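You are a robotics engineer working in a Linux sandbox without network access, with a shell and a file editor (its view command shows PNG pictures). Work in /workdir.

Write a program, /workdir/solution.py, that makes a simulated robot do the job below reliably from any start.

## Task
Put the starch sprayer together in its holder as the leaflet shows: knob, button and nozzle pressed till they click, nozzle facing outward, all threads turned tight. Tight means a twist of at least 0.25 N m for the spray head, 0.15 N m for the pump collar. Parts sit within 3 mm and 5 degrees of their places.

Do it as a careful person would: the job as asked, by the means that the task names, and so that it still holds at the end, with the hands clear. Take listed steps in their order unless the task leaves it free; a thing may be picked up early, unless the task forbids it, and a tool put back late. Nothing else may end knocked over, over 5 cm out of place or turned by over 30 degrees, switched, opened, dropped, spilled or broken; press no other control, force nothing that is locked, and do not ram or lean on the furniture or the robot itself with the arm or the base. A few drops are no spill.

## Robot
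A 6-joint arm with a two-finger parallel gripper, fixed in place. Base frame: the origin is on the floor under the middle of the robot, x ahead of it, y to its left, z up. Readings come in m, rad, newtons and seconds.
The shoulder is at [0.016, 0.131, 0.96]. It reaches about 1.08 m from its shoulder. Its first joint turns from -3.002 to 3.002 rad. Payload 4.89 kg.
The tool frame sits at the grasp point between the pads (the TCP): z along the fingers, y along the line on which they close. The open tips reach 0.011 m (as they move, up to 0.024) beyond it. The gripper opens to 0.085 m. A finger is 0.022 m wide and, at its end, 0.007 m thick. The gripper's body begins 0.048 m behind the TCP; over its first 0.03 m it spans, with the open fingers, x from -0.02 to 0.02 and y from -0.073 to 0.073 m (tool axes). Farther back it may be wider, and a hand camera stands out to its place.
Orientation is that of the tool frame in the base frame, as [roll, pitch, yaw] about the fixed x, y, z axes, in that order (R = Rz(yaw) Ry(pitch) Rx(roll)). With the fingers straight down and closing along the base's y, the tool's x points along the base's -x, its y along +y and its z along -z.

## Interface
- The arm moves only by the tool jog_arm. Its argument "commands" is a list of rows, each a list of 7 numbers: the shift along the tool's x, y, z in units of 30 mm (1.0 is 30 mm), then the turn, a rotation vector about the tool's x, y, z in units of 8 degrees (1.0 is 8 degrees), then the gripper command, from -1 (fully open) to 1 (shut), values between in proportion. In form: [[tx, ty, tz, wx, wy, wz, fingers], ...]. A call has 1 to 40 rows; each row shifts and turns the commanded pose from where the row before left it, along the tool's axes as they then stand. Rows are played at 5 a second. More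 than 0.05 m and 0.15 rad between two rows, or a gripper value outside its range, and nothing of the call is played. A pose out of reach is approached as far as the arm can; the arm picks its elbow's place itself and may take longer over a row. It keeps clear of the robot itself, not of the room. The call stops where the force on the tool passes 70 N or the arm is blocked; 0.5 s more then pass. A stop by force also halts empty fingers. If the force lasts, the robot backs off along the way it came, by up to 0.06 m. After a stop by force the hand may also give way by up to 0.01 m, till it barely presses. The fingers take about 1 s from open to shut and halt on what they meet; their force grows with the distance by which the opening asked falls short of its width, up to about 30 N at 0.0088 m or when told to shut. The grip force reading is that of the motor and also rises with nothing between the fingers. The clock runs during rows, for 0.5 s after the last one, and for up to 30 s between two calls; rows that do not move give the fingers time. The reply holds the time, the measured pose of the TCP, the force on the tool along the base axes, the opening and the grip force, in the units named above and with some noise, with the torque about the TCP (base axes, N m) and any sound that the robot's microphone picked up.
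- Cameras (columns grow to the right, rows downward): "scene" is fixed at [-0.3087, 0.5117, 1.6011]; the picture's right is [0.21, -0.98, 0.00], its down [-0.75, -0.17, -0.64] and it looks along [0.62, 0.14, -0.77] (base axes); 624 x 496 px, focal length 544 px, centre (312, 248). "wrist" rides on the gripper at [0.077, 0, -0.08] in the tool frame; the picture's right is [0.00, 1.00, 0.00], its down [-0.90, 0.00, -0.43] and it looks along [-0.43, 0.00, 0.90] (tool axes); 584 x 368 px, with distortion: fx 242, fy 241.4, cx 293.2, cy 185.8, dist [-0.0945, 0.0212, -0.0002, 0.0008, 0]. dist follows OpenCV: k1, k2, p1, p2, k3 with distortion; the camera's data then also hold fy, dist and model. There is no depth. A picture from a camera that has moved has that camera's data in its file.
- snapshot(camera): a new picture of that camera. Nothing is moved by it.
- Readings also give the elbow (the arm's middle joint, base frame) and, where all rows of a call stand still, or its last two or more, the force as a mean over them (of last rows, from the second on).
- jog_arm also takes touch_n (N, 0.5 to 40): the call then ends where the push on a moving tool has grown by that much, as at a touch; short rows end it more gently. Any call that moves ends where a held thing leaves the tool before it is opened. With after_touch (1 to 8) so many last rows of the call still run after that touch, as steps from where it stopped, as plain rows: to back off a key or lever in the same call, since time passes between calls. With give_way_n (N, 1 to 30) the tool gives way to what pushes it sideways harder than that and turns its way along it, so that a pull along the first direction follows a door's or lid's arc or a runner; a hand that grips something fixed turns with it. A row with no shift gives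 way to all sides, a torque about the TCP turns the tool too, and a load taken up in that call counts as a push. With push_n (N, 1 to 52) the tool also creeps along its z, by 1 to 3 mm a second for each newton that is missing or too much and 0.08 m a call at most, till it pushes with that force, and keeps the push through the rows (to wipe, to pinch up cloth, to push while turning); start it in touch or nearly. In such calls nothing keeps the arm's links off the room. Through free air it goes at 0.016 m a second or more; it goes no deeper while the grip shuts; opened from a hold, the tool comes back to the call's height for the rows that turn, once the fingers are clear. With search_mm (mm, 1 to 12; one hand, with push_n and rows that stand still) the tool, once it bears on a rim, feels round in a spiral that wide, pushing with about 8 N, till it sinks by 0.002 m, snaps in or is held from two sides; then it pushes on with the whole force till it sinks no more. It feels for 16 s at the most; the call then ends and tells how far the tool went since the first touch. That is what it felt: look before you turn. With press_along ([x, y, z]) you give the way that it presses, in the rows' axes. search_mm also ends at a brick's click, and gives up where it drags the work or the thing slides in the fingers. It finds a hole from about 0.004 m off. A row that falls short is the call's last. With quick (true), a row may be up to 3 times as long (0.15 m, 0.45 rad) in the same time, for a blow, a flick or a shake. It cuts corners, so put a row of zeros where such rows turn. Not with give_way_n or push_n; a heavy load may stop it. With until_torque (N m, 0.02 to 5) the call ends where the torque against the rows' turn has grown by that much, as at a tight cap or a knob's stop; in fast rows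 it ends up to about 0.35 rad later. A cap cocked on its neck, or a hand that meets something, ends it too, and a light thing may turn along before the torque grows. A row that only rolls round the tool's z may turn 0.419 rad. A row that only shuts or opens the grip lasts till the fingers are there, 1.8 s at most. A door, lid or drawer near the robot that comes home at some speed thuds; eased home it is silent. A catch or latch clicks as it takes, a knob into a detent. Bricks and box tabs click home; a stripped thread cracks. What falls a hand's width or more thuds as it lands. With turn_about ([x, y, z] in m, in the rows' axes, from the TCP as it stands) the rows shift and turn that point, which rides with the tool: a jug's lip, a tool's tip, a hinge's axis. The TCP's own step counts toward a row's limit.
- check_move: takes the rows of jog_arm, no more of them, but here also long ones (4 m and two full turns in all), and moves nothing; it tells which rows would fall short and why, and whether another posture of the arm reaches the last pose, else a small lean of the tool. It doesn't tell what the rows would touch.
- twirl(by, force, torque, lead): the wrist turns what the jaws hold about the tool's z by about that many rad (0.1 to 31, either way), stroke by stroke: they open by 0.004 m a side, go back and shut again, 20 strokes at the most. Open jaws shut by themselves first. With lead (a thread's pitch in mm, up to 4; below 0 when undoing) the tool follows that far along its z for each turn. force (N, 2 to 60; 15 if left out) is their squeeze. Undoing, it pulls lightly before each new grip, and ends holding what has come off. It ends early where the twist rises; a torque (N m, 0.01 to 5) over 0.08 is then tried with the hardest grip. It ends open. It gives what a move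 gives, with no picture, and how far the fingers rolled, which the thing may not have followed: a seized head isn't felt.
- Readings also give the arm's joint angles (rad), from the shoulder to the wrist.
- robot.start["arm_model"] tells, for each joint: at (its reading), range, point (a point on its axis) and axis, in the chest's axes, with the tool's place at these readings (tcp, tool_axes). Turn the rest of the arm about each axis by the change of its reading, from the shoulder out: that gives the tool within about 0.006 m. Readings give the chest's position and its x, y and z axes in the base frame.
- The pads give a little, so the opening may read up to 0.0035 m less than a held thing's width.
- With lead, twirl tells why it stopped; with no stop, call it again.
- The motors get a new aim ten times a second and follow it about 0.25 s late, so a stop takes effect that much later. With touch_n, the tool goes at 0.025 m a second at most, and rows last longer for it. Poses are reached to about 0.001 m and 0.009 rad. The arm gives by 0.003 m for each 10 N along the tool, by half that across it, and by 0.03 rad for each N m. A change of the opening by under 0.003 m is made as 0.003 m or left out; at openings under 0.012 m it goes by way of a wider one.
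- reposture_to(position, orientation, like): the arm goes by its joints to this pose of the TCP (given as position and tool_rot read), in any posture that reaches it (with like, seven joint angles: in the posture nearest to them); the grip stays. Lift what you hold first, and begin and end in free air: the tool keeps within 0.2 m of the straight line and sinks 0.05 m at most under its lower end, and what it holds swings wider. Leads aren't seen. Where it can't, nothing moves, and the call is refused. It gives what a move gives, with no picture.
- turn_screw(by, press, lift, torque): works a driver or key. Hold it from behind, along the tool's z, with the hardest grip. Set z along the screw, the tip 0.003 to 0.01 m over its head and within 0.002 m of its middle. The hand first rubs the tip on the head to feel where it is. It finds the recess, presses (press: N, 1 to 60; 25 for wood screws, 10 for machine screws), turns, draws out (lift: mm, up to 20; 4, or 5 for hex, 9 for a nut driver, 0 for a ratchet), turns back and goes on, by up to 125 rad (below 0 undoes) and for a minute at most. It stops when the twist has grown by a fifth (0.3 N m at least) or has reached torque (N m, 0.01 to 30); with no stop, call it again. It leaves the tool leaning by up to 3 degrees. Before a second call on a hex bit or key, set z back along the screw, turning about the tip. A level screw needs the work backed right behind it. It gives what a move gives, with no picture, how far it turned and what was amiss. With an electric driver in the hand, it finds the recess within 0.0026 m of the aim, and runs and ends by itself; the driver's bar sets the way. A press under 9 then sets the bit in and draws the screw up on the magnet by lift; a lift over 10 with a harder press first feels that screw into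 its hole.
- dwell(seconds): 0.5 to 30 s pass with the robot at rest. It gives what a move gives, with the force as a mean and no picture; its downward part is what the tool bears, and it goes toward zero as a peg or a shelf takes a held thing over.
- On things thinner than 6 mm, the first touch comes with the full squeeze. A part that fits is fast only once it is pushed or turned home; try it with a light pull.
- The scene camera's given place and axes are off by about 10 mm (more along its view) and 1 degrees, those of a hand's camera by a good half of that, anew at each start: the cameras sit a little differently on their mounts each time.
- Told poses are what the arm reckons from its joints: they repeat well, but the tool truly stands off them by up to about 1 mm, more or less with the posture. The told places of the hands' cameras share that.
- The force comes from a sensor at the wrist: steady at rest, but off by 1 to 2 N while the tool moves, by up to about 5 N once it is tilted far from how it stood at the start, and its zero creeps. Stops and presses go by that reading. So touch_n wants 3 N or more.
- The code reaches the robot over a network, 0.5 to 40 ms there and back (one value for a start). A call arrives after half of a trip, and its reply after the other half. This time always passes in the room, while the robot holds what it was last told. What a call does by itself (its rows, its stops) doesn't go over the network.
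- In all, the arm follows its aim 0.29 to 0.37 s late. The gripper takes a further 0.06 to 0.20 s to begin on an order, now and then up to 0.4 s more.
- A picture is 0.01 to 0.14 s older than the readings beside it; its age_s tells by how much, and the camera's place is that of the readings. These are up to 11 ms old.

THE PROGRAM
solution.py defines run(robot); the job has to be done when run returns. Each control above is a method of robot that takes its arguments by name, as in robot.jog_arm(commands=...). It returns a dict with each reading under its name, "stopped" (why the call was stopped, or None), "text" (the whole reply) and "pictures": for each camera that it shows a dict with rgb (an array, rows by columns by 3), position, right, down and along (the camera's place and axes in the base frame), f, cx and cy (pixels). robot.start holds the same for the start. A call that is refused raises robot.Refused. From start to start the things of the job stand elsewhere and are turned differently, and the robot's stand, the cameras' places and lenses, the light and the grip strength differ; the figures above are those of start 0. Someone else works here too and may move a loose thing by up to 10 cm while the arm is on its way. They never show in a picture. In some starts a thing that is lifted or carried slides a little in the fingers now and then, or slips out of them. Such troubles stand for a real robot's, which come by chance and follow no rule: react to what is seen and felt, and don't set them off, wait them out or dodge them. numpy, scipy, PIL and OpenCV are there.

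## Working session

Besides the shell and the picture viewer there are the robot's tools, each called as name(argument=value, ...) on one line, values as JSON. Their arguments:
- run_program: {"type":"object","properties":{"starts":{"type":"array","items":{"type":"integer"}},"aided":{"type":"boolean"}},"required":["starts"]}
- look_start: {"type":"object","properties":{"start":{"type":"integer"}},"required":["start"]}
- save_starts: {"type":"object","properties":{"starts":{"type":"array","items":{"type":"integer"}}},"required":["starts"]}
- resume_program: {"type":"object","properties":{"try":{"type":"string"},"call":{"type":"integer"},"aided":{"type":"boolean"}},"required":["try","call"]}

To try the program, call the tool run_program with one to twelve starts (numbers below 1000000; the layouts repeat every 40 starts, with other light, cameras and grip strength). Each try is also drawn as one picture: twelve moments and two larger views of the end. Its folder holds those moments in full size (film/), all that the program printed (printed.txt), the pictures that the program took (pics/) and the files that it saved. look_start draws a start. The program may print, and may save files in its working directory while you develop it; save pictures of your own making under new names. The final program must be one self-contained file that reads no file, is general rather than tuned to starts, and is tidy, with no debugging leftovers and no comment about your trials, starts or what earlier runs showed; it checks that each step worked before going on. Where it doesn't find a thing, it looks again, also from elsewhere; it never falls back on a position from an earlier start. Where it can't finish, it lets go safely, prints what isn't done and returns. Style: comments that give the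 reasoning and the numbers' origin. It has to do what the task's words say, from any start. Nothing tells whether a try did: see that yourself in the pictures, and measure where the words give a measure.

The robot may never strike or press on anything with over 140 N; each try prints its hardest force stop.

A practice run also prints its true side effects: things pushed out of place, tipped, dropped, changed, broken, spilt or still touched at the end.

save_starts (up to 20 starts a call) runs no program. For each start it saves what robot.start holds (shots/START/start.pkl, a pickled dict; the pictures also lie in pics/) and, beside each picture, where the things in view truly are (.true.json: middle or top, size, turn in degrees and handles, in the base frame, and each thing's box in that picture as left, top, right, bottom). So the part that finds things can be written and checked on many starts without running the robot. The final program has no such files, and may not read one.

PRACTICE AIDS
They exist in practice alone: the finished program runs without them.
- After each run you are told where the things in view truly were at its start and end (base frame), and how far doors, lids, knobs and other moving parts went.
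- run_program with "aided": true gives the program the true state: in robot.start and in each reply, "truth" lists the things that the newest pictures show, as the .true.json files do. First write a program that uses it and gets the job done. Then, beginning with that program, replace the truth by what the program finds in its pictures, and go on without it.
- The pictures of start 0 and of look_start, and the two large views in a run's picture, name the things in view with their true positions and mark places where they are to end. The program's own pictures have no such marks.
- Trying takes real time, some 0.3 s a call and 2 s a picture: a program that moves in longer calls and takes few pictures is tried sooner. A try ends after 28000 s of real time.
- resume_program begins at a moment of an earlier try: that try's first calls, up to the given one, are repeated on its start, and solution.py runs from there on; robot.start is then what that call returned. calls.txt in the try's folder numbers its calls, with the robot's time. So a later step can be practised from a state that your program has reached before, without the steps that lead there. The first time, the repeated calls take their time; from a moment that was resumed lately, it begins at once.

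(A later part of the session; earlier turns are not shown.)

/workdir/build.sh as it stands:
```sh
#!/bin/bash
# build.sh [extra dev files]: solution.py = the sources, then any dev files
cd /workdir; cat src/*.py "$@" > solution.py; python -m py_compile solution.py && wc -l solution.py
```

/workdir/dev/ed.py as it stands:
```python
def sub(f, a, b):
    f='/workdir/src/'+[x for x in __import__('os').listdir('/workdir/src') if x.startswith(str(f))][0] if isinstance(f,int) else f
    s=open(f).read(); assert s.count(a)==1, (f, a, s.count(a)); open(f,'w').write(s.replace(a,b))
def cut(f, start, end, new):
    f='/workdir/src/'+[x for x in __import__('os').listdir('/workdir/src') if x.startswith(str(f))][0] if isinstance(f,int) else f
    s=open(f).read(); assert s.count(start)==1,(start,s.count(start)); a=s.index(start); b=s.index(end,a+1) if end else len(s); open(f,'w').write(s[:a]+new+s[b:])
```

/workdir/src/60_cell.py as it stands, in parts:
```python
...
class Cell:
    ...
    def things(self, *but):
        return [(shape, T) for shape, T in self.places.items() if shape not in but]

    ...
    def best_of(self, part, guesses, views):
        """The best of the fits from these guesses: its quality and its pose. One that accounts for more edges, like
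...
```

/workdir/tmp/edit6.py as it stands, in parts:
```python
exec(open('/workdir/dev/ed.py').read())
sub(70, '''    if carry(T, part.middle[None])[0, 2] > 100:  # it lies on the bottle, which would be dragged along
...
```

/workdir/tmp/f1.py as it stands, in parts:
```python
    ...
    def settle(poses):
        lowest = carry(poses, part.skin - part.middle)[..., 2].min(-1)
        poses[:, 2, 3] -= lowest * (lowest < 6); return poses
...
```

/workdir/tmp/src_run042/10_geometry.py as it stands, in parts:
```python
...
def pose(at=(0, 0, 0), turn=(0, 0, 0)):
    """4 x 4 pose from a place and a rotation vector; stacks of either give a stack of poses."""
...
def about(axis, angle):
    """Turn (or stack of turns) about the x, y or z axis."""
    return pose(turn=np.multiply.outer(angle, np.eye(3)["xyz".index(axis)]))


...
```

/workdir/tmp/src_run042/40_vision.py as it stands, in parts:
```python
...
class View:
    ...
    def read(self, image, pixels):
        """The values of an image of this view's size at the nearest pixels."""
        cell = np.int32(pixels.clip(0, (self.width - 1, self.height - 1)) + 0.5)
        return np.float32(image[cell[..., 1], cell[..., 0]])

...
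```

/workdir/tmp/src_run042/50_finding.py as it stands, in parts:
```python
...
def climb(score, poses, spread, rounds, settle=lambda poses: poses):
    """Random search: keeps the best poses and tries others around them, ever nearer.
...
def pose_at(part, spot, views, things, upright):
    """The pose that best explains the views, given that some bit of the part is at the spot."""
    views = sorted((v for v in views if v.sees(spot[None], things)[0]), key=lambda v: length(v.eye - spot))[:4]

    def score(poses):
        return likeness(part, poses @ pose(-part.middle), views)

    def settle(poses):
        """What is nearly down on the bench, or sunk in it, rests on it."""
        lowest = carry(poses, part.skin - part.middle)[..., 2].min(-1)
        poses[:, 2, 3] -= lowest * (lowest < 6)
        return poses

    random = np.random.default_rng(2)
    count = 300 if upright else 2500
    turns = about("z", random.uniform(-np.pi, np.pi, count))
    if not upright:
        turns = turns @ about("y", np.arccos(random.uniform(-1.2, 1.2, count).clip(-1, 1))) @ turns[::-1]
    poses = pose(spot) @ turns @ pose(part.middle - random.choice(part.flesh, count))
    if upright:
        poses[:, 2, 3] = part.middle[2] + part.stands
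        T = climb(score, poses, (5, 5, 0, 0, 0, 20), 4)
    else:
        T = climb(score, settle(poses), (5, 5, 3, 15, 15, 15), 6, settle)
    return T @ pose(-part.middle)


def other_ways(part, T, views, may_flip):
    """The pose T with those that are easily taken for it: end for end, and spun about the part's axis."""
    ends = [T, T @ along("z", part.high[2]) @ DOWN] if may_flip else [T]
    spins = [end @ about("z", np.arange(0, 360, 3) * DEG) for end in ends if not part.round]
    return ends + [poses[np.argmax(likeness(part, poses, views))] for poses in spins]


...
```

```bash
cd /workdir; cat dev/ed.py; grep -n "pose_at" src/*.py dev/*.py | head -20; grep -n "SIDEWAYS" src/*.py | head; cat src/70_*.py
```

```text
def sub(f, a, b):
    f='/workdir/src/'+[x for x in __import__('os').listdir('/workdir/src') if x.startswith(str(f))][0] if isinstance(f,int) else f
    s=open(f).read(); assert s.count(a)==1, (f, a, s.count(a)); open(f,'w').write(s.replace(a,b))
def cut(f, start, end, new):
    f='/workdir/src/'+[x for x in __import__('os').listdir('/workdir/src') if x.startswith(str(f))][0] if isinstance(f,int) else f
    s=open(f).read(); assert s.count(start)==1,(start,s.count(start)); a=s.index(start); b=s.index(end,a+1) if end else len(s); open(f,'w').write(s[:a]+new+s[b:])
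src/50_finding.py:110:def pose_at(part, spot, views, things, upright):
src/60_cell.py:323:            guess = pose_at(part, spot, self.views, things, upright)
src/60_cell.py:384:            other = pose_at(part, points.mean(0), views, self.things(part), False)
src/20_models.py:54:SIDEWAYS = about("y", 90 * DEG)  # lays a turned body along x
src/20_models.py:67:             Lathe([(0, 24), (5.6, 24), (5.6, 50), (0, 50)], pose((0, 0, 20.2)) @ SIDEWAYS),  # the pipe and its peg
src/20_models.py:89:               Lathe([(0, 7), (5, 7), (5, 15), (2.9, 19.1), (0, 19.1)], pose((0, 0, 15.3)) @ SIDEWAYS)],


# ---------------------------------------------------------------- choosing how to take a part and put it down
# Costs have no unit: 1 is about as unwelcome as a 30 degree tilt of the hand, or 4 mm of room instead of plenty.

LIFT = 60  # with the way back along the fingers, enough to draw the plunger out of the rack


@dataclass
class Grasp:
    tool: np.ndarray  # the tool's pose in the part's axes
    width: float
    opening: float  # of the jaws on the way in
    back: float  # the length of that way, along the fingers
    cost: float


@dataclass
class Goals:
    """Poses in which a part may be let go, what each costs, and from how high it has to be lowered there."""
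    poses: np.ndarray
    costs: np.ndarray
    lowered: float


def squared(part, T):
    """A round part's pose spun so that its y axis lies level, or along the bench's if it stands on end."""
    if not part.round:
        return T
    return T @ about("z", np.arctan2(T[2, 1], T[2, 0]) if abs(T[2, 2]) < 0.999 else -heading(T) * np.sign(T[2, 2]))


def tried(tools, failed):
    """How often each tool pose, or one much like it, has come to nothing. What has failed is tried otherwise."""
    return sum((length((tools - tool)[:, :3, 3]) < 8) & (angle_between(tools, tool) < 25 * DEG) for tool in failed)


def ways_to_hold(part, hold, T, failed):
    """Tool poses in the part's axes for one hold on the part at T, cheapest first, and their costs."""
    side, tilt, bite, aside, flip = grid(np.arange(0, 360, 10) * DEG, np.arange(-180, 180, 10) * DEG,
                                         (3, 5, 8, 12), (0, -4, 4, -7, 7, -9, 9), (0, np.pi) if hold.shift else (0,))
    contact = about("z", side) @ pose((0, hold.shift, hold.height))
    G = (contact @ DOWN @ about("y", tilt) @ along("x", aside) @ along("z", bite - tip_reach(hold.width))
         @ about("z", flip))
    # Best is a grip from straight above, with level jaws, centred on the pads and near the part's middle.
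    slant, slope = lean(T @ G @ DOWN), np.abs((T @ G)[:, 2, 1])
    lever = length(((T @ contact)[:, :3, 3] - carry(T, part.middle[None]))[:, :2])
    costs = (np.abs(tilt) / (45 * DEG) + (np.abs(tilt) > DEG) + (slant / (35 * DEG)) ** 2 + 6 * slope
             + np.abs(bite - hold.bite) / 4 + np.abs(aside) / 3 + lever / 25 + 0.5 * part.holds.index(hold))
    costs += 3 * tried(T @ G, failed)
    fine = (slant < 72 * DEG) & (slope < 0.4)
    if hold.shift:  # the inner pad bridges the ring only with both its corners in
        fine &= (aside == 0) & (bite * np.cos(tilt) - 11 * np.abs(np.sin(tilt)) > 2)
    order = [k for k in np.argsort(costs, kind="stable") if fine[k]]
    return G[order], costs[order]


def strain(arm, tools):
    """The cost of a wrist near the end of its roll, which is at 3.05 rad."""
    return 2 * ramp(np.abs(arm.joints(tools)[..., 5]), 2.6, 3)


def workable(up):
    """Whether, with "up" lying like this in the tool's axes, the fingers neither point up nor close from below."""
    return (up[..., 2] < 0.1) & (np.abs(up[..., 1]) < 0.4)


def placing(arm, grip, width, goals, things):
    """The cheapest way to bring a part, held at `grip` in the tool frame, to one of the goals:
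    its cost, the tool's pose there and the opening that lets go. None if there is none."""
    tools = goals.poses @ inverse(grip)
    slant = lean(tools @ DOWN)
    costs = goals.costs + (slant / (45 * DEG)) ** 2 + strain(arm, tools)
    costs += 0.15 * np.abs(arm.joints(tools) - arm.joints(arm.tool)).sum(1)
    costs[~workable(tools[:, 2, :3])] = np.inf
    opening = width + 7  # the pads give 3.5 mm, and as much again frees the part
    # Tool poses, the jaws' opening there, the least room that will do, and how much more room is worth.
    checks = [(tools, width, 0.3, 0), (tools, opening, 0.3, 1), (raised(tools, goals.lowered / 2), width, 2, 1),
              (raised(tools, goals.lowered), width, 4, 1), (tools @ along("z", -30), opening, 4, 1)]
    for poses, jaws, least, weight in checks:
        left = np.flatnonzero(costs < np.inf)
        if not len(left):
            return None
        gaps = in_batches(partial(arm.gap, opening=jaws, things=things), poses[left])
        costs[left] += np.where(gaps > least, weight * 2 / (np.abs(gaps) + 1), np.inf)
    chosen = np.argmin(costs)
    return (costs[chosen], tools[chosen], opening) if costs[chosen] < np.inf else None


def way_in_costs(arm, part, T, G, width, openings, back, things, lifted):
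    """For each of the openings, what it costs to reach each of the grasps G, close on the part and lift it out."""
    centres, radii = hand_balls(width)
    fine = clearance(carry(G, centres), radii, [(part, HERE)]) > -1.3  # only the pads' give may overlap the part
    if not part.round:  # a pad that meets a spout or handle turns the part
        fine &= clearance(carry(G, centres), radii, [(Shape(*part.solids[1:]), HERE)]) > 1.5
    fine[fine] = arm.gap(T @ G[fine], width, things) > 1
    stages = ((0, 0), (10, 0), (back, 0), (back, 30), (back, LIFT))  # back along the fingers, then up
    tools = np.array([raised(T @ G[fine] @ along("z", -out), up) for out, up in stages])
    load = clearance(carry(tools @ inverse(G[fine]), part.skin), 0, things)
    free = (load.min(0) > load[0].clip(max=0) - 1.5) | (not lifted)  # it may touch whatever it stands on or in
    gaps = np.zeros((len(openings), len(G)))
    fine[fine] = free
    for k, opening in enumerate(openings):
        gaps[k, fine] = arm.gap(tools[:, free], opening, things + [(part, T)]).min(0)
    return np.where(gaps > 1, 4 / gaps.clip(min=1) + strain(arm, T @ G), np.inf)


def choose_grasp(arm, part, T, goals, things, failed=(), lifted=True):
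    """A cheap grasp on the part at T from which it can be brought to one of the goals, or None."""
    chosen, enough, ends = None, np.inf, {}
    ups = np.unique(goals.poses[:, 2, :3].round(3), axis=0)
    for back, hold in ((back, hold) for back in (25, 80) for hold in part.holds):  # the long way is for under things
        if chosen and chosen.back < back:
            break
        G, costs = ways_to_hold(part, hold, T, failed)
        fits = workable(ups @ G[:, :3, :3]).any(1)
        G, costs = G[fits], costs[fits]
        for first in range(0, len(G), 72):
            if costs[first] > enough:
                break
            batch, openings = slice(first, first + 72), hold.width + np.array([18, 11, 6])
            options = costs[batch] + way_in_costs(arm, part, T, G[batch], hold.width, openings, back, things, lifted)
            for k in np.argsort(options.min(0))[:12]:
                cost, tool = options[:, k].min(), G[first + k]
                if cost > (chosen.cost if chosen else 1e9):
                    break
                key = np.round(inverse(tool)[:3, 2 * part.round:] + 0.001, 1).tobytes()  # a round part's spin is free
                if key not in ends:
                    ends[key] = placing(arm, inverse(tool), hold.width, goals, things)
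                end = ends[key]
                if end and (not chosen or cost + end[0] < chosen.cost):
                    chosen = Grasp(tool, hold.width, openings[np.argmin(options[:, k])], back, cost + end[0])
                    enough = costs[first + k] + 0.4 * (chosen.cost - costs[first + k])  # others will hardly do better
    return chosen


def seat(step, places):
    """Where the step's part belongs. The head's thread is tight 11.5 degrees beyond two turns, so it starts that
    much round and ends with its spout as the leaflet shows. The nozzle points the same way, outward."""
    x, y, z = carry(places[step.onto], np.array([step.mouth]))[0]
    turn = {HEAD: 11.5 * DEG, NOZZLE: heading(places[step.onto])}.get(step.part, 0)
    return pose((x, y, z - step.depth), turn * UP)


def seat_goals(step, places):
    """The part over its seat: the lower the better, and a round one spun any way."""
    lowest = 0 if step.clicks else step.rests
    height, spin = grid(np.linspace(lowest, step.loose, 14 if step.loose > lowest else 1),
                        np.arange(0, 360, 15) * DEG if step.part.round else [0])
    return Goals(raised(seat(step, places), height) @ about("z", spin), (0.6 if step.clicks else 0.2) * height,
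                 step.depth + 15)


def bench_goals(part, tip, things):
    """Poses, tipped by this angle, at the roomiest spots of the bench's free front. Slanted fingers reach under a
    small part, so one that won't topple may be let go a little over the bench."""
    spots = np.column_stack(grid(np.arange(-160, 161, 20.0), np.arange(-290, -129, 20.0), [20]))
    room = clearance(spots[:, None], 0, [(shape, T) for shape, T in things if shape is not ROOM], 130)
    spots = spots[peaks(room - length(spots - (0, -220, 20)) / 10 + 50, spots, 90, 2)]
    turn, spin = grid(np.arange(0, 360, 20) * DEG, np.arange(0, 360, 10) * DEG if np.sin(tip) > 0.01 else [0])
    poses = (pose(spots)[:, None] @ about("z", turn) @ about("y", tip) @ about("z", spin) @ pose(-part.middle))
    poses = poses.reshape(-1, 4, 4)
    poses = raised(poses, -carry(poses, part.skin)[..., 2].min(1))
    height = carry(poses, part.middle[None])[:, 0, 2]
    falls = np.array([0.0] if tip == 0 and part in (TUBE, BARREL, PLUNGER, BUTTON) else [0, 3, 6, 10, 14])
    costs = (height - height.min()) / 4 + falls[:, None] / 3  # the lower it lies, the surer it stays
    return Goals(raised(poses, falls[:, None]).reshape(-1, 4, 4), costs.ravel(), 30)


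def open_ways(part, T, things):
    """Level directions in which the part can be moved, each with a cost: the less room it leads to for a hand over
    the part, the more."""
    ways = about("z", np.arange(0, 360, 15) * DEG)[:, :3, 0]
    walls = [(BOUNDS if shape is ROOM else shape, at) for shape, at in things]
    shifts = np.multiply.outer(np.arange(10, 115, 15.0), ways)[:, :, None]
    body = carry(T, part.flesh)
    free = np.cumprod(clearance(body + shifts, 0, walls) > min(0, clearance(body, 0, walls) - 1), 0)
    column = carry(T, part.middle[None]) + np.outer((0, 50, 100), UP)  # up to the head's handle
    room = np.sum(free * clearance(column + shifts, 0, walls, 70), 0)
    return [(ways[k], 12 * (1 - room[k] / room.max())) for k in peaks(room - 0.3 * room.max(), ways, 0.2, 8)]


def fingertips(turns):
    """The corners of the shut fingers' end, from the TCP, for each of the tool's orientations."""
    return carry(turns, np.column_stack(grid((-11, 11), (-7, 7), [tip_reach(0)])))


def from_behind(part, T, way):
    """Tool poses with the shut fingertips low down behind the part, strokes that push it along the way, and costs."""
    behind, aside, far, bearing, tilt, spin = grid((4, 12), (0, -8, 8), (20, 50), np.arange(0, 360, 30) * DEG,
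                                                   np.arange(0, 51, 10) * DEG, np.arange(0, 360, 15) * DEG)
    turns = about("z", bearing) @ about("y", tilt) @ about("z", spin) @ DOWN
    tips, skin, middle = fingertips(turns), carry(T, part.skin), carry(T, part.middle[None])[0]
    places = middle - tips.mean(1) + np.outer(aside, np.cross(UP, way))
    places += np.outer((skin @ way).min() - behind - (tips @ way).max(1) - places @ way, way)
    places[:, 2] = 0.6 * middle[2] + 0.4 * skin[:, 2].min() - tips[..., 2].min(1)  # under its middle, lest it jam
    return pose(places) @ turns, np.outer(behind + far, way), tilt / (20 * DEG) + np.abs(aside) / 4 - far / 10


def on_its_back(part, T, way):
    """Tool poses with the shut fingertips on top of the part, strokes that roll or slide it along, and costs."""
    middle = carry(T, part.middle[None])[0]
    body = middle + np.column_stack(grid(np.arange(-20, 21.0), np.arange(-20, 21.0), np.arange(0, 56.0)))
    body = body[part.distance(carry(inverse(T), body)) < 0.3]
    back = body[np.argmax(body[:, 2] - 0.3 * length((body - middle)[:, :2]))]
    # A rolling part goes half as fast as the tips, so they start as far behind its back as they can.
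    behind, aslant, tilt, spin = grid((4, 8, 12, 18), np.arange(-45, 46, 15) * DEG, np.arange(0, 51, 10) * DEG,
                                      np.arange(0, 360, 15) * DEG)
    turns = about("z", np.arctan2(way[1], way[0]) + aslant) @ about("y", tilt) @ about("z", spin) @ DOWN
    tips = fingertips(turns)
    places = back - tips.mean(1)
    places += np.outer(back @ way - behind - (tips @ way).min(1) - places @ way, way)
    places[:, 2] = back[2] - tips[..., 2].min(1)
    costs = tilt / (15 * DEG) - behind / 4 + np.abs(aslant) / (20 * DEG) + np.abs(np.sin(2 * spin))
    # The tips have no better hold on it than the bench has, so this does little unless the part can roll that way.
    rolls = part.round * abs(T[:3, 2] @ np.cross(way, UP))
    return pose(places) @ turns, np.outer(2 * behind + 6, way), costs + 14 - 12 * rolls ** 2


def way_to(tool):
    """The stops on the way in to a tight place, from outside along the fingers, to 8 mm over the tool's pose."""
    return [raised(tool, 8) @ along("z", -back) for back in (90, 60, 30, 0)]


def drawing_out(arm, part, T, things, failed):
    """For a part that lies too near something to be gripped: where the tool starts, its stroke towards the open, and
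    whether it is to bear on the part meanwhile. None if the hand has no room even for that."""
    if carry(T, part.skin)[:, 2].max() > 90:  # on or in the bottle, it would drag that along; or it stands tall
        return None
    chosen, enough = None, np.inf
    for way, cost in open_ways(part, T, things):
        for manner in (from_behind, on_its_back):
            tools, strokes, costs = manner(part, T, way)
            costs += cost + strain(arm, tools) + 3 * tried(tools, failed)
            stops, ends, gaps = way_to(tools), pose(strokes) @ tools, np.full(len(tools), np.inf)
            before = [tools, *stops, *(raised(stops[0], height) for height in (30, 60, 90, 120))]
            after = [ends, raised(ends, 8), pose(strokes / 3) @ tools, pose(2 * strokes / 3) @ tools]
            checks = [(poses, things + [(part, T)] * (manner is from_behind)) for poses in before]
            for poses, obstacles in checks + [(poses, things) for poses in after]:
                left = (gaps > 1.5) & (costs < enough)
                if left.any():
                    gap = in_batches(partial(arm.gap, opening=0, things=obstacles), poses[left])
                    gaps[left] = np.minimum(gaps[left], gap)
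            costs = np.where(gaps > 1.5, costs + 6 / gaps.clip(min=1), np.inf)
            k = np.argmin(costs)
            if costs[k] < enough:
                chosen, enough = (tools[k], strokes[k], manner is on_its_back), costs[k]
    return chosen
```

```bash
cd /workdir; cat src/80_*.py
```

```text
# ---------------------------------------------------------------- the job

FIRM = 30  # N, the most that a push fit needs


class Job(Cell):
    """The handling and fitting of the parts."""

    def __init__(self, robot):
        super().__init__(robot)
        self.fast = set()  # parts whose click was heard or whose tightness was felt
        self.presses = []  # the forces that the part in work was pressed with since it was set in place
        self.aims = 0  # how often the nozzle was turned on its peg
        self.misses = 0  # grips that have failed since the last good one
        self.failed = []  # tool poses of grips and strokes that came to nothing
        self.doubted = []  # places where the last look before a grip failed; found there again, a part is there

    # -- handling

    def approach(self, goal, step, touch=5):
        """The last stretch, gently and in stages, since each stage takes out the drift of the one before.
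        False if the hand or its load touched something."""
        return all(self.move(stage, step, touch_n=touch) for stage in self.arm.between(self.arm.tool, goal, 22, 1))

    def back_off(self, distance=30):
        self.arm.shift(-distance * self.arm.tool[:3, 2], step=15)

    def pick(self, part, grasp, lifted=True):
        """Takes the part, and checks by the jaws' opening that it is held as planned."""
        arm = self.arm
        self.failed.append(self.places[part] @ grasp.tool)  # till it has worked
        self.misses += 1
        arm.jaws(grasp.opening)
        self.travel(self.failed[-1] @ along("z", -grasp.back))
        # Someone may have moved it while the arm was on its way.
        T, view = self.places[part], self.look()
        confirmed = any(length(T[:3, 3] - other) < 2 for other in self.doubted)
        if view.sees(carry(T, part.flesh), self.things(part)).mean() > 0.5 and not confirmed:
            seen = self.settled(part, T, [view])
            if self.quality(part, seen, [view]) < 0.7 * PLAUSIBLE or length(seen[:3, 3] - T[:3, 3]) > 5:
                self.views = []
                self.doubted.append(T[:3, 3])
                raise Trouble(f"the {part.name} is not under the hand as expected")
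            T = self.places[part] = pose((seen[:3, 3] - T[:3, 3]) * (1, 1, 0)) @ T
        tool = T @ grasp.tool
        self.move(tool @ along("z", 5 - grasp.back))
        self.views = []
        if not self.approach(tool, 5) and length(tool[:3, 3] - arm.tool[:3, 3]) > 1.5:
            self.back_off(grasp.back)
            raise Trouble(f"the fingers met something on their way to the {part.name}")
        shut = max(0, grasp.width - SQUEEZE - 1)
        arm.jaws(shut)
        if not -4.5 < arm.opening - grasp.width < 2:  # the pads give by up to 3.5 mm
            width = arm.opening
            arm.jaws(grasp.opening)
            self.back_off(grasp.back)
            self.unsure.add(part)
            if width < shut + 2:  # on nothing
                self.refuted[part].append(carry(T, part.middle[None])[0])
            raise Trouble(f"the jaws shut to {width:.0f} mm on the {part.name}, not to {grasp.width:.0f} mm")
        self.failed.pop()
        self.misses = 0
        self.held, self.width = part, arm.opening
        self.likeliest[part].append(T)
        self.grip = inverse(arm.tool) @ self.places.pop(part)
        self.grip[1, 3] = inverse(grasp.tool)[1, 3]  # closing has centred it
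        if lifted:
            self.move(tool @ along("z", -grasp.back), 12)
            if clearance(carry(arm.tool @ self.grip, part.skin), 0, self.things()) < 10:
                self.move(raised(tool @ along("z", -grasp.back), LIFT), 20)

    def check_grip(self):
        """Looks how the part sits in the fingers now, since it may have slid on the way."""
        tool = self.arm.tool
        self.grip = inverse(tool) @ pose_in_hand(self.held, tool @ self.grip, self.look(), tip_reach(self.width))

    def plan(self, goals):
        """The tool's pose that brings the held part to the best of the goals, and the opening to let go there."""
        plan = placing(self.arm, self.grip, self.width, goals, self.things())
        if plan is None:
            raise Trouble(f"as it sits in the hand, the {self.held.name} can't be put there")
        return plan[1:]

    def over(self, goals):
        """Brings the held part over the best of the goals, and gives the plan for it."""
        for checked in (False, True):  # once to get there, once more to allow for how it then sits in the hand
            tool, opening = self.plan(goals)
            above = raised(tool, goals.lowered - max(0, (tool @ self.grip)[2, 3] - goals.poses[:, 2, 3].min()))
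            if checked and angle_between(above, self.arm.tool) < 20 * DEG:
                self.move(above)
            else:
                self.travel(above)
            if not checked:
                self.check_grip()
        return tool, opening

    def let_go(self, opening):
        part, self.held = self.held, None
        self.places[part] = self.arm.tool @ self.grip
        self.arm.jaws(opening)
        self.back_off()
        self.views = []

    def put_down(self, goals):
        """Sets the held part down by touch. It may roll or topple, so its pose is in doubt afterwards."""
        part = self.held
        tool, opening = self.over(goals)
        self.move(raised(tool, 10))
        self.approach(raised(tool, -1), 2)
        self.let_go(opening)
        self.unsure.add(part)

    def restage(self, part, may_clear=True):
        """Puts a part down where there is room, as near upright as it can be brought; or clears what is in its way."""
        T, things = self.places[part], self.things(part)
        for tip in (0, 90 * DEG, 180 * DEG):
            goals = bench_goals(part, tip, things)
            grasp = choose_grasp(self.arm, part, T, goals, things, self.failed)
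            if grasp:
                print(f"moving the {part.name} to a free spot")
                self.pick(part, grasp)
                self.put_down(goals)
                return
        neighbours = [other for other in self.loose() if other in self.places and other is not part and may_clear]
        for other in sorted(neighbours, key=lambda other: length(self.places[other][:3, 3] - T[:3, 3]))[:3]:
            things = self.things(part, other)
            if choose_grasp(self.arm, part, T, bench_goals(part, min(lean(T), 90 * DEG), things), things):
                self.inspect(other)
                return self.restage(other, False)
        self.draw_out(part)

    def draw_out(self, part):
        """Moves a part towards the open with the shut fingertips, from behind or resting lightly on it."""
        arm, plan = self.arm, drawing_out(self.arm, part, self.places[part], self.things(part), self.failed)
        if plan is None:
            raise Trouble(f"the hand can't get at the {part.name}")
        print(f"drawing the {part.name} into the open")
        tool, stroke, bears = plan
        outside, *_, over = way_to(tool)
        self.failed.append(tool)  # which only matters if the part stays where it is
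        arm.jaws(0)
        self.travel(outside)
        self.views = []
        self.unsure.add(part)
        if self.approach(over, 5):
            if bears:
                self.approach(raised(tool, -8), 1.5, touch=3)
                arm.shift(stroke, step=3, push_n=4, press_along=(-arm.tool[2, :3]).tolist())
            elif self.approach(tool, 3):
                arm.shift(stroke, step=2, touch_n=5)  # slowly, so that a round part doesn't roll far
            self.places[part] = pose((arm.tool - tool)[:3, 3] * (0.7, 0.7, 0)) @ self.places[part]
            arm.shift((over - arm.tool)[2, 3] * UP, step=5)
            self.move(over, 8)  # the way in is the one way out that is known to be clear
        self.move(outside, 12)

    def make_room(self):
        """The head, once on, overhangs the holder. Moves away the parts that it would shield."""
        built = {shape: T for shape, T in self.places.items() if shape not in self.loose()}
        for step in STEPS[len(self.done):]:
            T = self.places.get(step.part)
            if HEAD in built and T is not None and length(T[:2, 3]) < 140:
                grasp = choose_grasp(self.arm, step.part, T, seat_goals(step, built), list(built.items()))
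                if grasp is None or grasp.cost > 7:  # a plain grip costs 2 to 6
                    self.inspect(step.part)
                    self.restage(step.part)
            built[step.part] = seat(step, built)

    # -- fitting

    def ease(self, zero):
        """Takes a downward push off, so that the arm doesn't spring forward when the jaws open."""
        self.arm.shift(UP * max(0.5, self.arm.force[2] - zero - 2) / STIFFNESS, rest=2)

    def push(self, limit, floor, zero):
        """Presses down in small steps till there is a click, `limit` newtons are reached or the tool is down at
        `floor`. Gives the force that it came to."""
        arm, clicks = self.arm, self.arm.clicks
        while arm.clicks == clicks and arm.force[2] - zero < limit and arm.tool[2, 3] > floor:
            arm.shift(-1.5 * UP, rest=2)
            self.slipped()
        return arm.force[2] - zero

    def sunk(self, step, T):
        """How deep a long part at T already sticks in its mouth, however aslant; 0 if it doesn't."""
        mouth = carry(inverse(T) @ seat(step, self.places), UP[None] * step.depth)[0]
        return mouth[2] if step.depth > 50 and length(mouth[:2]) < 12 and mouth[2] > 12 and lean(T) < 45 * DEG else 0

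    def lower(self, step, aim, end, short, zero):
        """Lowers the held part from `short` to `end` mm over its seat, where the tool would be at `aim`.
        The head and the collar have only 0.5 mm of play, so on a rim it feels its way. True if it got there."""
        arm, clicks = self.arm, self.arm.clicks
        near = step.rests - 2 if step.perches else max(end, step.rests) + 2.5

        def there():
            return arm.tool[2, 3] - aim[2, 3] < near or arm.clicks > clicks

        for radius in (4, 6, 4, 4):
            for _ in range(2):  # the joints stop up to a millimetre short; the second go takes that out
                self.move(raised(aim, short + 3), 3)
            # The arm stops 0.35 s after a touch. At 1 mm a row the push stays under the 9 N that swing a part
            # round between the pads.
            self.approach(raised(aim, max(end - 1, step.rests - 2)), 1, touch=4)
            if step.perches:  # only a push tells its bore from its rim; 12 N don't yet slide it in the pads
                self.push(12, aim[2, 3] + near - 1, zero)
                if not there():
                    self.ease(zero)
            caught = arm.tool[2, 3]
            if not there():
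                arm.feel(radius)
                self.slipped()
            if there():
                return True
            short = (arm.tool - aim)[2, 3]
            if arm.tool[2, 3] < caught - 2:  # past one rim and on the next
                aim = pose((arm.tool - aim)[:3, 3] * (1, 1, 0)) @ aim
            elif radius == 6 and short > step.depth - 2:  # still outside: the aim is farther off than a spiral reaches
                break
            arm.shift(4 * UP)
        return False

    def insert(self, step):
        """Puts the held part in its place, presses it there if it is to click, and lets go."""
        arm, part, goals, home = self.arm, step.part, seat_goals(step, self.places), seat(step, self.places)
        for _ in range(2):
            sunk = self.sunk(step, arm.tool @ self.grip)
            # One that sticks in its mouth is only set upright: drawn out aslant, it would hook and lift the bottle.
            tool, opening = self.plan(goals) if sunk else self.over(goals)
            end = (tool @ self.grip - home)[2, 3]  # how far over its seat it is to be let go
            arm.shift((0, 0, 0), rest=3)
            zero, clicks = arm.force[2], arm.clicks
            if self.lower(step, raised(tool, -end), end, step.depth - sunk, zero):
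                break
            short = (arm.tool @ self.grip - home)[2, 3]
            if self.sunk(step, arm.tool @ self.grip):
                self.let_go(opening)
                raise Trouble(f"the {part.name} sticks {short:.0f} mm over its seat")
            # If it met the rim early, it has slid down in the fingers by that much, which one picture hardly shows.
            self.grip = inverse(arm.tool) @ raised(arm.tool @ self.grip, min(0, step.depth - short))
            arm.shift(UP * max(12, step.depth + 15 - short), step=8)
        else:
            raise Trouble(f"the {part.name} catches {short:.0f} mm over its seat")
        if step.clicks and arm.clicks == clicks:  # where the fingers have no room to follow it home, they stop short
            self.push(FIRM, tool[2, 3] - (4 if end < 1 else 1), zero)
        self.ease(zero)
        self.let_go(opening)
        if step.clicks and arm.clicks > clicks:
            self.fast.add(part)
        if step.perches and part not in self.fast:
            self.unsure.add(part)
        else:
            self.places[part] = raised(home, step.rests * (not step.clicks))

    def from_above(self, point, opening, width, turns=np.arange(0, 360, 10) * DEG):
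        """Brings the fingers straight down to 20 mm over the point. Gives the tool's pose with the tips at it once
        they are `width` apart."""
        tools = pose(point + UP * tip_reach(width)) @ about("z", turns) @ DOWN
        gaps = self.arm.gap(raised(tools, 2), opening, self.things())
        tool = tools[np.argmin(np.abs(self.arm.joints(tools)[:, 5]) + 20 / gaps.clip(min=0.01))]
        self.arm.jaws(opening)
        self.travel(raised(tool, 25))
        self.move(raised(tool, 20))
        self.views = []
        return tool

    def around(self, part, **options):
        """Brings the open jaws down round a part that stands in its place. False if they met something."""
        hold = part.holds[0]
        tips = carry(self.places[part], UP[None] * (hold.height - hold.bite))[0]
        return self.approach(self.from_above(tips, hold.width + 12, hold.width, **options), 5)

    def screw(self, step):
        """Turns the part tight. One that was tight while still high is cocked, and is first turned back."""
        arm, part = self.arm, step.part
        turn = 2 * np.pi * (step.rests / step.pitch + 0.5)  # its whole thread, and half a turn to spare
        if self.around(part):
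            height = arm.tool[2, 3]
            if part in self.fast:
                self.fast.remove(part)
                arm.twirl(by=-turn, force=30, lead=-step.pitch)
            else:
                arm.twirl(by=turn, force=20, torque=step.torque, lead=step.pitch)
                if "torque" in arm.stopped:
                    self.fast.add(part)
            self.places[part] = raised(self.places[part], arm.tool[2, 3] - height)
        arm.jaws(part.holds[0].width + 14)
        self.back_off()

    def press(self, step):
        """Presses a part that is already started with the fingertips. Gives how far over its seat it stayed."""
        arm, part = self.arm, step.part
        high = (self.places[part] - seat(step, self.places))[2, 3]
        opening = 16 if part in (TUBE, RING) else 0  # to span their bores
        tool = self.from_above(carry(self.places[part], UP[None] * part.high[2])[0], opening, opening)
        self.move(raised(tool, 11), 5)
        arm.shift((0, 0, 0), rest=3)
        zero, clicks = arm.force[2], arm.clicks
        self.approach(raised(tool, -1), 1.5)
        self.presses.append(self.push(FIRM if step.clicks else 6, tool[2, 3] - step.depth - 4, zero))
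        if arm.clicks > clicks:
            self.fast.add(part)
        elif step.clicks:  # it may have been pushed askew
            self.unsure.add(part)
        left = high + (arm.tool - tool)[2, 3]
        self.ease(zero)
        self.back_off()
        self.places[part] = raised(self.places[part], -high)
        return left

    def seat_ring(self, step):
        """Feels whether the ring is down: its edges run so close to the neck's that pictures don't tell.
        If one side is up on the rim, 7 mm higher, jaws that close to under its 40 mm just over the rim ease it off."""
        self.places[RING] = seat(step, self.places)
        if self.press(step) < 3.5:
            return True
        print("the sealing ring lies on the rim")
        tips = carry(self.places[BOTTLE], np.array([step.mouth]))[0] + 2 * UP
        for turn in (0, np.pi / 2):
            if self.approach(self.from_above(tips, 58, 37, turn + np.array([0, np.pi])), 5):
                self.arm.jaws(37)
            self.arm.jaws(58)
            self.back_off()
        return False

    def aim_nozzle(self, by):
        """Turns the nozzle on its peg, with the pads on either side of its spout."""
        arm, T = self.arm, self.places[NOZZLE]
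        self.aims += 1
        if self.around(NOZZLE, turns=heading(T) + np.array([0, np.pi])):
            arm.jaws(NOZZLE.holds[0].width - SQUEEZE)
            arm.play(arm.tool @ about("z", -np.linspace(0, by, 12)[1:]), until_torque=0.3)
            self.places[NOZZLE] = T @ about("z", by)
        arm.jaws(NOZZLE.holds[0].width + 12)
        self.back_off()

    def misfit(self, step):
        """How far the part is from its seat: sideways at the mouth, upward, its lean and its turn."""
        T, home = self.places[step.part], seat(step, self.places)
        mouth = UP[None] * min(step.depth, step.part.high[2])
        off = (carry(T, mouth) - carry(home, mouth))[0]
        return length(off[:2]), off[2], lean(T), wrap(heading(T) - heading(home))

    def advance(self, step):
        """Looks at the step's part and does the next thing that it needs. True once it is fitted."""
        part, home = step.part, seat(step, self.places)
        self.inspect(part)
        aside, high, tilt, turn = self.misfit(step)
        if part is RING and aside < 7 and abs(high) < 11 and tilt < 20 * DEG:
            return self.seat_ring(step)
        # The pictures are good to about 2 mm and 5 degrees here. That is enough, since a part is either home or
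        # held up 6 mm or more; only a click or a twist has to be heard or felt.
        if aside < 4 and -4 < high < step.loose + 3 and tilt < 15 * DEG:
            borne = max(self.presses, default=0) >= FIRM  # what bears that without a click has clicked before
            if high < 3.5 and (part in self.fast or (borne or not (step.clicks or step.pitch)) and tilt < 7 * DEG):
                # Of the 5 degrees allowed, 1.5 go to the pictures' error; one more is kept in hand if it can be.
                if part is not NOZZLE or abs(turn) < (2.5 if self.aims < 2 else 3.5) * DEG:
                    self.places[part] = raised(self.places[part], -high)
                    return True
                self.aim_nozzle(-turn)
                return False
            # After two presses in vain a part is set anew, but only one that is sure to be loose: the bottle is
            # light and stands free, so it would come along with one that has begun to hold.
            if step.pitch:
                self.screw(step)
                return False
            if len(self.presses) < 2 or part in self.fast or high < step.rests - 2:
                self.press(step)
                return False
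        elif part in self.fast and length(carry(self.places[part] - home, part.middle[None])[0]) < 15:
            self.places[part] = home
            raise Trouble(f"the {part.name} is fast but looks askew")
        self.presses = []
        self.fast.discard(part)
        T = self.places[part] = squared(part, self.places[part])
        if self.misses >= 3:  # it lies awkwardly, and may lie better after a nudge
            self.misses = 0
            self.draw_out(part)
            return False
        lifted = not self.sunk(step, T)
        grasp = choose_grasp(self.arm, part, T, seat_goals(step, self.places), self.things(part), self.failed, lifted)
        if grasp:
            self.likeliest[part].append(raised(home, step.rests))
            self.pick(part, grasp, lifted)
            self.insert(step)
        else:
            self.restage(part)
        return False

    def empty_hand(self):
        """Puts a held part on a free spot of the bench, as near upright as it can be brought."""
        if self.held:
            for tip in (0, 90 * DEG, 180 * DEG, lean(DOWN @ self.grip)):  # the last is just as it hangs
                goals = bench_goals(self.held, tip, self.things())
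                if placing(self.arm, self.grip, self.width, goals, self.things()):
                    break
            self.put_down(goals)

    def recover(self, part):
        """After trouble: empties the hand and sees where everything is now. A lost part's own search does that."""
        self.empty_hand()
        if part in self.places:
            self.take_stock([])

    def fit_part(self, step):
        """Works at a step till it is done. That takes two or three rounds; 24 leave room for several mishaps."""
        troubled, searches, self.presses = False, 0, []
        for _ in range(24):
            try:
                if troubled:
                    self.recover(step.part)
                    troubled = False
                if step.part is HEAD and (HEAD not in self.places or length(self.places[HEAD][:2, 3]) > 10):
                    self.make_room()  # while the head is not yet on the bottle
                if self.advance(step):
                    self.done.append(step.part)
                    self.wary = False
                    print(f"the {step.part.name} is fitted")
                    return
            except Exception as trouble:  # a refused call or a fit that breaks down calls for a new look, too
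                print(trouble)
                troubled = True
                searches += isinstance(trouble, Lost)
                if searches == 2:
                    break
        raise Trouble(f"the {step.part.name} could not be fitted")

    def assemble(self):
        self.find_the_bench()
        self.calibrate()
        self.take_stock(PARTS, upright=True)
        self.track_bottle(self.look_closely(RIM.edges(HERE, UP * 500, 10)[0], 2, BOTTLE))
        for step in STEPS:
            self.fit_part(step)

    def finish(self):
        """Leaves the hand empty and clear."""
        try:
            self.empty_hand()
        except Trouble as trouble:
            print(trouble)
        if self.held:  # with no way to a free spot, it is lowered till it rests on whatever is under it
            self.arm.shift(-self.arm.tool[2, 3] * UP, step=3, touch_n=4)
            self.let_go(self.width + 10)
        self.visit(HOME)


def run(robot):
    job = Job(robot)
    for stage in (job.assemble, job.finish):
        try:
            stage()
        except Exception as trouble:  # whatever went wrong, the hand is still to be cleared and the state told
            print(trouble)
    missing = [part.name for part in PARTS if part not in job.done]
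    print("not done: " + ", ".join(missing) if missing else "the sprayer is put together")
```

```bash
cd /workdir; cat > tmp/e1.py <<'EOF'
exec(open('/workdir/dev/ed.py').read())
sub(50,'''def pose_at(part, spot, views, things, upright):
    """The pose that best explains the views, given that some bit of the part is at the spot."""
''','''def pose_at(part, spot, views, things, posture):
    """The pose that best explains the views, given that some bit of the part is at the spot, and that it is
    "upright", "lying" or "any way" up."""
''')
cut(50,'''    count = 300 if upright else 2500
''','''    return T @ pose(-part.middle)
''','''    count = 300 if posture == "upright" else 2500
    turns = about("z", random.uniform(-np.pi, np.pi, count))
    if posture != "upright":
        tips = np.arccos(random.uniform(-1.2, 1.2, count).clip(-1, 1) * (posture != "lying"))
        turns = turns @ about("y", tips) @ turns[::-1]
    poses = pose(spot) @ turns @ pose(part.middle - random.choice(part.flesh, count))
    if posture == "upright":
        poses[:, 2, 3] = part.middle[2] + part.stands
        T = climb(score, poses, (5, 5, 0, 0, 0, 20), 4)
    else:
        sway = 15 * (posture != "lying")
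        T = climb(score, settle(poses), (5, 5, 3, sway, sway, 15), 6, settle)
''')
sub(60,'''guess = pose_at(part, spot, self.views, things, upright)''','''guess = pose_at(part, spot, self.views, things, "upright" if upright else "any way")''')
sub(60,'''            other = pose_at(part, points.mean(0), views, self.things(part), False)
            found = self.best_of(part, other_ways(part, other, views, True) + ([T] if unsure else []), views)
''','''            guesses = [T] if unsure else []
            for posture in ("any way", "lying"):  # a half hidden part has many fair fits; on its side is the likeliest
                other = pose_at(part, points.mean(0), views, self.things(part), posture)
                guesses += other_ways(part, other, views, True)
            found = self.best_of(part, guesses, views)
''')
EOF
python tmp/e1.py; awk 'length>120' src/*.py; cat dev/y5.py; cat dev/y1.py | head -60
```

```text
# ======================= drops the small parts into the gap beside the holder, again and again
_rng = np.random.default_rng()
_print = print
def print(*a, file=None, **k): _print(*a, file=_LOG, flush=True)
class _Next(BaseException): pass
_left = {KNOB: 2, BUTTON: 4, NOZZLE: 3}
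_ins = Job.insert
def _insert(j, step):
    part = step.part
    if _left.get(part, 0) > 0 and j.held:
        _left[part] -= 1
        x, y = _rng.uniform(-100, -72), _rng.uniform(-45, 45)
        b, t, s = grid(np.arange(0, 360, 30) * DEG, np.arange(0, 41, 10) * DEG, np.arange(0, 360, 30) * DEG)
        turns = about('z', b) @ about('y', t) @ about('z', s) @ DOWN
        mid = carry(j.grip, part.middle[None])[0]
        for z in range(30, 220, 10):
            tools = pose((x, y, z)) @ turns @ pose(-mid)
            g = np.min([j.arm.gap(p, w, j.things(), carry(j.grip, part.skin)) for p, w in ((tools, j.width + 8), (raised(tools, 30), j.width + 8), (raised(tools, 70), j.width + 8))], 0)
            ok = [k for k in np.argsort(t - g / 100) if g[k] > 5][:3]
            if any(j.visit(tools[k]) for k in ok): break
        dlog(j, '#### DROP', part.name, np.round([x, y, z]))
        j.arm.jaws(j.width + 8); j.held = None; j.lose(part); j.views = []
        j.arm.shift(30 * UP, step=10); j.arm.note(j.robot.dwell(seconds=3))
        raise _Next
    _ins(j, step)
Job.insert = _insert
_fp = Job.fit_part
def _fit(j, step):
    while True:
        try: return _fp(j, step)
        except _Next: pass
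Job.fit_part = _fit
_run2 = run
def run(robot):
    _run2(robot); _print('left', list(_left.values()))
_LOG = open('dev.txt', 'w')
def _v(T): return ' '.join('%.1f' % x for x in np.r_[T[:3, 3], Rotation.from_matrix(T[:3, :3]).as_rotvec() / DEG])
def dlog(job, *a): print('[%d %.0fs cpu%.0f]' % (job.robot.n, job.robot.last.get('time_s', 0), _tm.process_time()), *a, file=_LOG, flush=True)
def _truth(job, part):
    for e in job.robot.log[::-1][:3]:
        t = {t['name']: t for t in e['truth'] or []}.get(part if isinstance(part, str) else part.name)
        if t and 'tilt' in t:
            c = carry(inverse(job.arm.bench), 1000 * np.array([t['centre']]))[0]
            return c, t
    return None, None
def _vs(job, part, T):
    c, t = _truth(job, part)
    if c is None: return ''
    mid = part.middle + (dict([(HEAD, -5.5), (NOZZLE, 4.5)]).get(part, 0) - part.middle[0], 0, 0)
    return '| minus truth %s tilt %.0f/%s yaw %.0f/%.0f' % ((carry(T, mid[None])[0] - c).round(1), lean(T) / DEG, t['tilt'], heading(T) / DEG, wrap(t['yaw'] * DEG - heading(job.arm.bench)) / DEG)
def _wrap(cls, name, before=None, after=None):
    f = getattr(cls, name)
    def g(self, *a, **k):
        old = self.robot.tag; self.robot.tag = name + ' ' + ' '.join(getattr(getattr(x, 'part', x), 'name', '') for x in a[:1]) if name not in ('push',) else old
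        if before: before(self, *a)
        try: r = f(self, *a, **k)
        except Trouble as t: dlog(self, name, 'TROUBLE', t); raise
        except Exception as t:
            import traceback; traceback.print_exc(file=_LOG); _LOG.flush(); print('CRASH in', name, repr(t)); raise
        finally: self.robot.tag = old
        if after: after(self, r, *a)
        return r
    setattr(cls, name, g)
_wrap(Cell, 'find_the_bench', None, lambda j, r: dlog(j, 'bench', _v(j.arm.bench)))
_wrap(Cell, 'calibrate', None, lambda j, r: dlog(j, 'calibrated', _v(j.arm.bench), 'mount', _v(j.mount), 'leaflet', _v(j.places[LEAFLET]), 'gain', j.gain.round(2)))
_wrap(Cell, 'take_stock', None, lambda j, r, *a: dlog(j, 'stock', len(j.views), *['%s:%s' % (p.name.split()[1], ('%.0f,%.0f,%.0f/%.0f' % (*j.places[p][:3, 3], lean(j.places[p]) / DEG)) if p in j.places else 'LOST') for p in j.loose() if p in j.unsure or p not in j.places or not j.done and j.robot.n < 45]))
_wrap(Cell, 'track_bottle', None, lambda j, r, *a: dlog(j, '  bottle', _v(j.places[BOTTLE]), 'true', np.round(_truth(j, 'starch bottle')[0] if _truth(j, 'starch bottle')[1] else 0, 1), *(['head', _v(j.places[HEAD])] if HEAD in j.done else [])))
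_wrap(Cell, 'inspect', None, lambda j, r, p: dlog(j, 'inspect', p.name, _v(j.places[p]), 'q %.2f' % j.quality(p, j.places[p], j.views[-2:]), _vs(j, p, j.places[p])))
_wrap(Job, 'pick', lambda j, p, g, *a: dlog(j, 'pick', p.name, 'tilt %.0f cost %.1f open %.0f w %.0f' % (lean(j.places[p] @ g.tool @ DOWN) / DEG, g.cost, g.opening, g.width)), lambda j, r, p, g, *a: dlog(j, '  held', '%.1f' % j.width))
def _b(j): j._g = j.grip
_wrap(Job, 'check_grip', _b, lambda j, r: dlog(j, '  grip change', (carry(j.grip, j.held.middle[None]) - carry(j._g, j.held.middle[None]))[0].round(1), (Rotation.from_matrix((j.grip @ inverse(j._g))[:3, :3]).as_rotvec() / DEG).round(1), _vs(j, j.held, j.arm.tool @ j.grip)))
_wrap(Job, 'approach', None, lambda j, r, g, s, *a: dlog(j, '  approach', r, (j.arm.tool[:3, 3] - g[:3, 3]).round(1), 'F', j.arm.force.round(1), *(['part', (j.arm.tool @ j.grip)[:3, 3].round(1)] if j.held else [])))
_wrap(Job, 'push', None, lambda j, r, *a: dlog(j, '  push %.0f' % r, j.arm.clicks, 'F', j.arm.force.round(1), *(['part', (j.arm.tool @ j.grip)[:3, 3].round(1)] if j.held else [])))
_wrap(Job, 'lower', None, lambda j, r, *a: dlog(j, '  lower', r, 'part', (j.arm.tool @ j.grip)[:3, 3].round(1)))
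_fe = Arm.feel
def _feel(s, r):
    z = s.tool[:3, 3]; t = s.robot.last['time_s']; _fe(s, r); print('   feel %d %.0fs' % (r, s.robot.last['time_s'] - t), (s.tool[:3, 3] - z).round(1), s.stopped[17:70], file=_LOG, flush=True)
Arm.feel = _feel
for _n in ('aim_nozzle', 'insert', 'screw', 'press', 'restage', 'put_down', 'recover', 'draw_out', 'make_room', 'finish'): _wrap(Job, _n, lambda j, *a, _n=_n: dlog(j, _n), None)
_tw = Arm.twirl
def _twirl(s, **k):
    _tw(s, **k); print('   twirl', s.stopped, s.robot.last.get('fingers rolled'), s.robot.last.get('strokes'), s.robot.last.get('heard'), np.round(s.robot.last['wrist_torque'], 2), file=_LOG, flush=True)
Arm.twirl = _twirl
_look = Cell.look
def _look2(s):
    v = _look(s); s.robot.log[-1].update(camera=v.camera, tool=v.tool, gain=s.gain, places={getattr(k, 'name', n): T for n, (k, T) in enumerate(s.places.items())}, held=s.held and s.held.name, grip=s.grip); return v
Cell.look = _look2
_run = run
def run(robot):
    robot = Spy(robot)
    try: _run(robot)
    except Exception as e:
        import traceback; traceback.print_exc(file=_LOG); _LOG.flush(); print('CRASH', repr(e))
    finally: robot.save(); print('cpu %.0f s, %d calls, %d pictures' % (_tm.process_time(), robot.n, len(robot.log)))
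_ow = Cell.open_wide
```

```bash
cd /workdir; ./build.sh dev/spy.py dev/y1.py dev/y5.py; cat tmp/s1.py; cat tmp/s2.py
```

```text
2202 solution.py
"""s1.py RUN: one line per injected drop"""
import sys,re
t=open(f'runs/{sys.argv[1]}/dev.txt').read().split('#### DROP')[1:]
for k,seg in enumerate(t):
    L=seg.splitlines(); name=L[0].split()[1]; out=[]
    for l in L[1:]:
        m=re.search(r'\[(\d+) .*inspect \w+ '+name+r' (\S+) (\S+) .*tilt (\d+)/',l)
        if m: out.append('(%d,%d/%s)'%(float(m[2]),float(m[3]),m[4]))
        elif 'drawing' in l: out.append('D')
        elif 'moving the' in l: out.append('M'+(l.split()[3][0] if name not in l else ''))
        elif ' held ' in l: out.append('h')
        elif l.startswith('the ') or l.startswith('as it') or l.startswith('no '):
            out.append({'jaws':'!jaws','fingers':'!met','hand':'!X' if 'get at' in l else '!touch','arm':'!arm'}.get(l.split()[1], '!gone' if 'not where' in l else '!under' if 'under the' in l else 'OK' if 'is fitted' in l else '!slip' if 'left the' in l else '!'+l[:22]))
            if out[-1]=='OK': break
    s=' '.join(out); s=re.sub(r'(\([^)]*\) !X )\1+',r'\1* ',s)
    print(k,name,re.search(r'\[(\d+) ',L[1]+L[2]+L[3])[1],s[:int(sys.argv[2]) if len(sys.argv)>2 else 400])
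"""s2.py RUN from to: the draws: manner, start, stroke done, stop, and the part's true move"""
import sys
exec(open('/workdir/dev/off.py').read())
stats=[]
for run in sys.argv[3:]:
    a,b=int(sys.argv[1]),int(sys.argv[2])
    C=pickle.load(open(f'runs/{run}/calls.pkl','rb')); L=pickle.load(open(f'runs/{run}/log.pkl','rb')); e=[e for e in L if 'places' in e][-1]
    e['told']=pose(1000*np.array(e['position']),Rotation.from_euler('xyz',e['tool_rot']).as_rotvec()); B=inverse(lbench(e))
    P=lambda r:B@pose(1000*np.array(r['position']),Rotation.from_euler('xyz',r['tool_rot']).as_rotvec())
    def truth(name,es):
        for e in es:
            t=true_things(e).get(name)
            if t: return carry(B,1000*np.array([t['centre']]))[0],t['tilt']
        return np.zeros(3),-1
    for k,(n,name,tag,kw,r) in enumerate(C):
        if tag.startswith('draw_out') and ('push_n' in kw or kw.get('touch_n')==5):
            part=tag[9:]; T0,T1=P(C[k-1][4]),P(r)
            p0,t0=truth(part,[e for e in L if e['n']<n][::-1]); p1,t1=truth(part,[e for e in L if e['n']>n])
            d=(T1-T0)[:2,3]; got=(p1-p0)[:2]@unit(d)
            stats.append((part,'push_n' in kw,length(d),got))
            if a<=n<=b: print(n,'bp'['push_n' not in kw],'tilt%.0f'%(lean(T0@DOWN)/DEG),'rows',kw['commands'],'d',d.round(0),p0[:2].round(0),t0,'->',p1[:2].round(0),t1,(r['stopped'] or '')[:22])
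for part in ('pump knob','thumb button','spray nozzle'):
    for m in (False,True):
        s=np.array([x[2:] for x in stats if x[0]==part and x[1]==m]).reshape(-1,2)
        if len(s): print(part,'bp'[not m],len(s),'stroke %.0f moved median %.0f, under 5: %d'%(s[:,0].mean(),np.median(s[:,1]),(s[:,1]<5).sum()))
```

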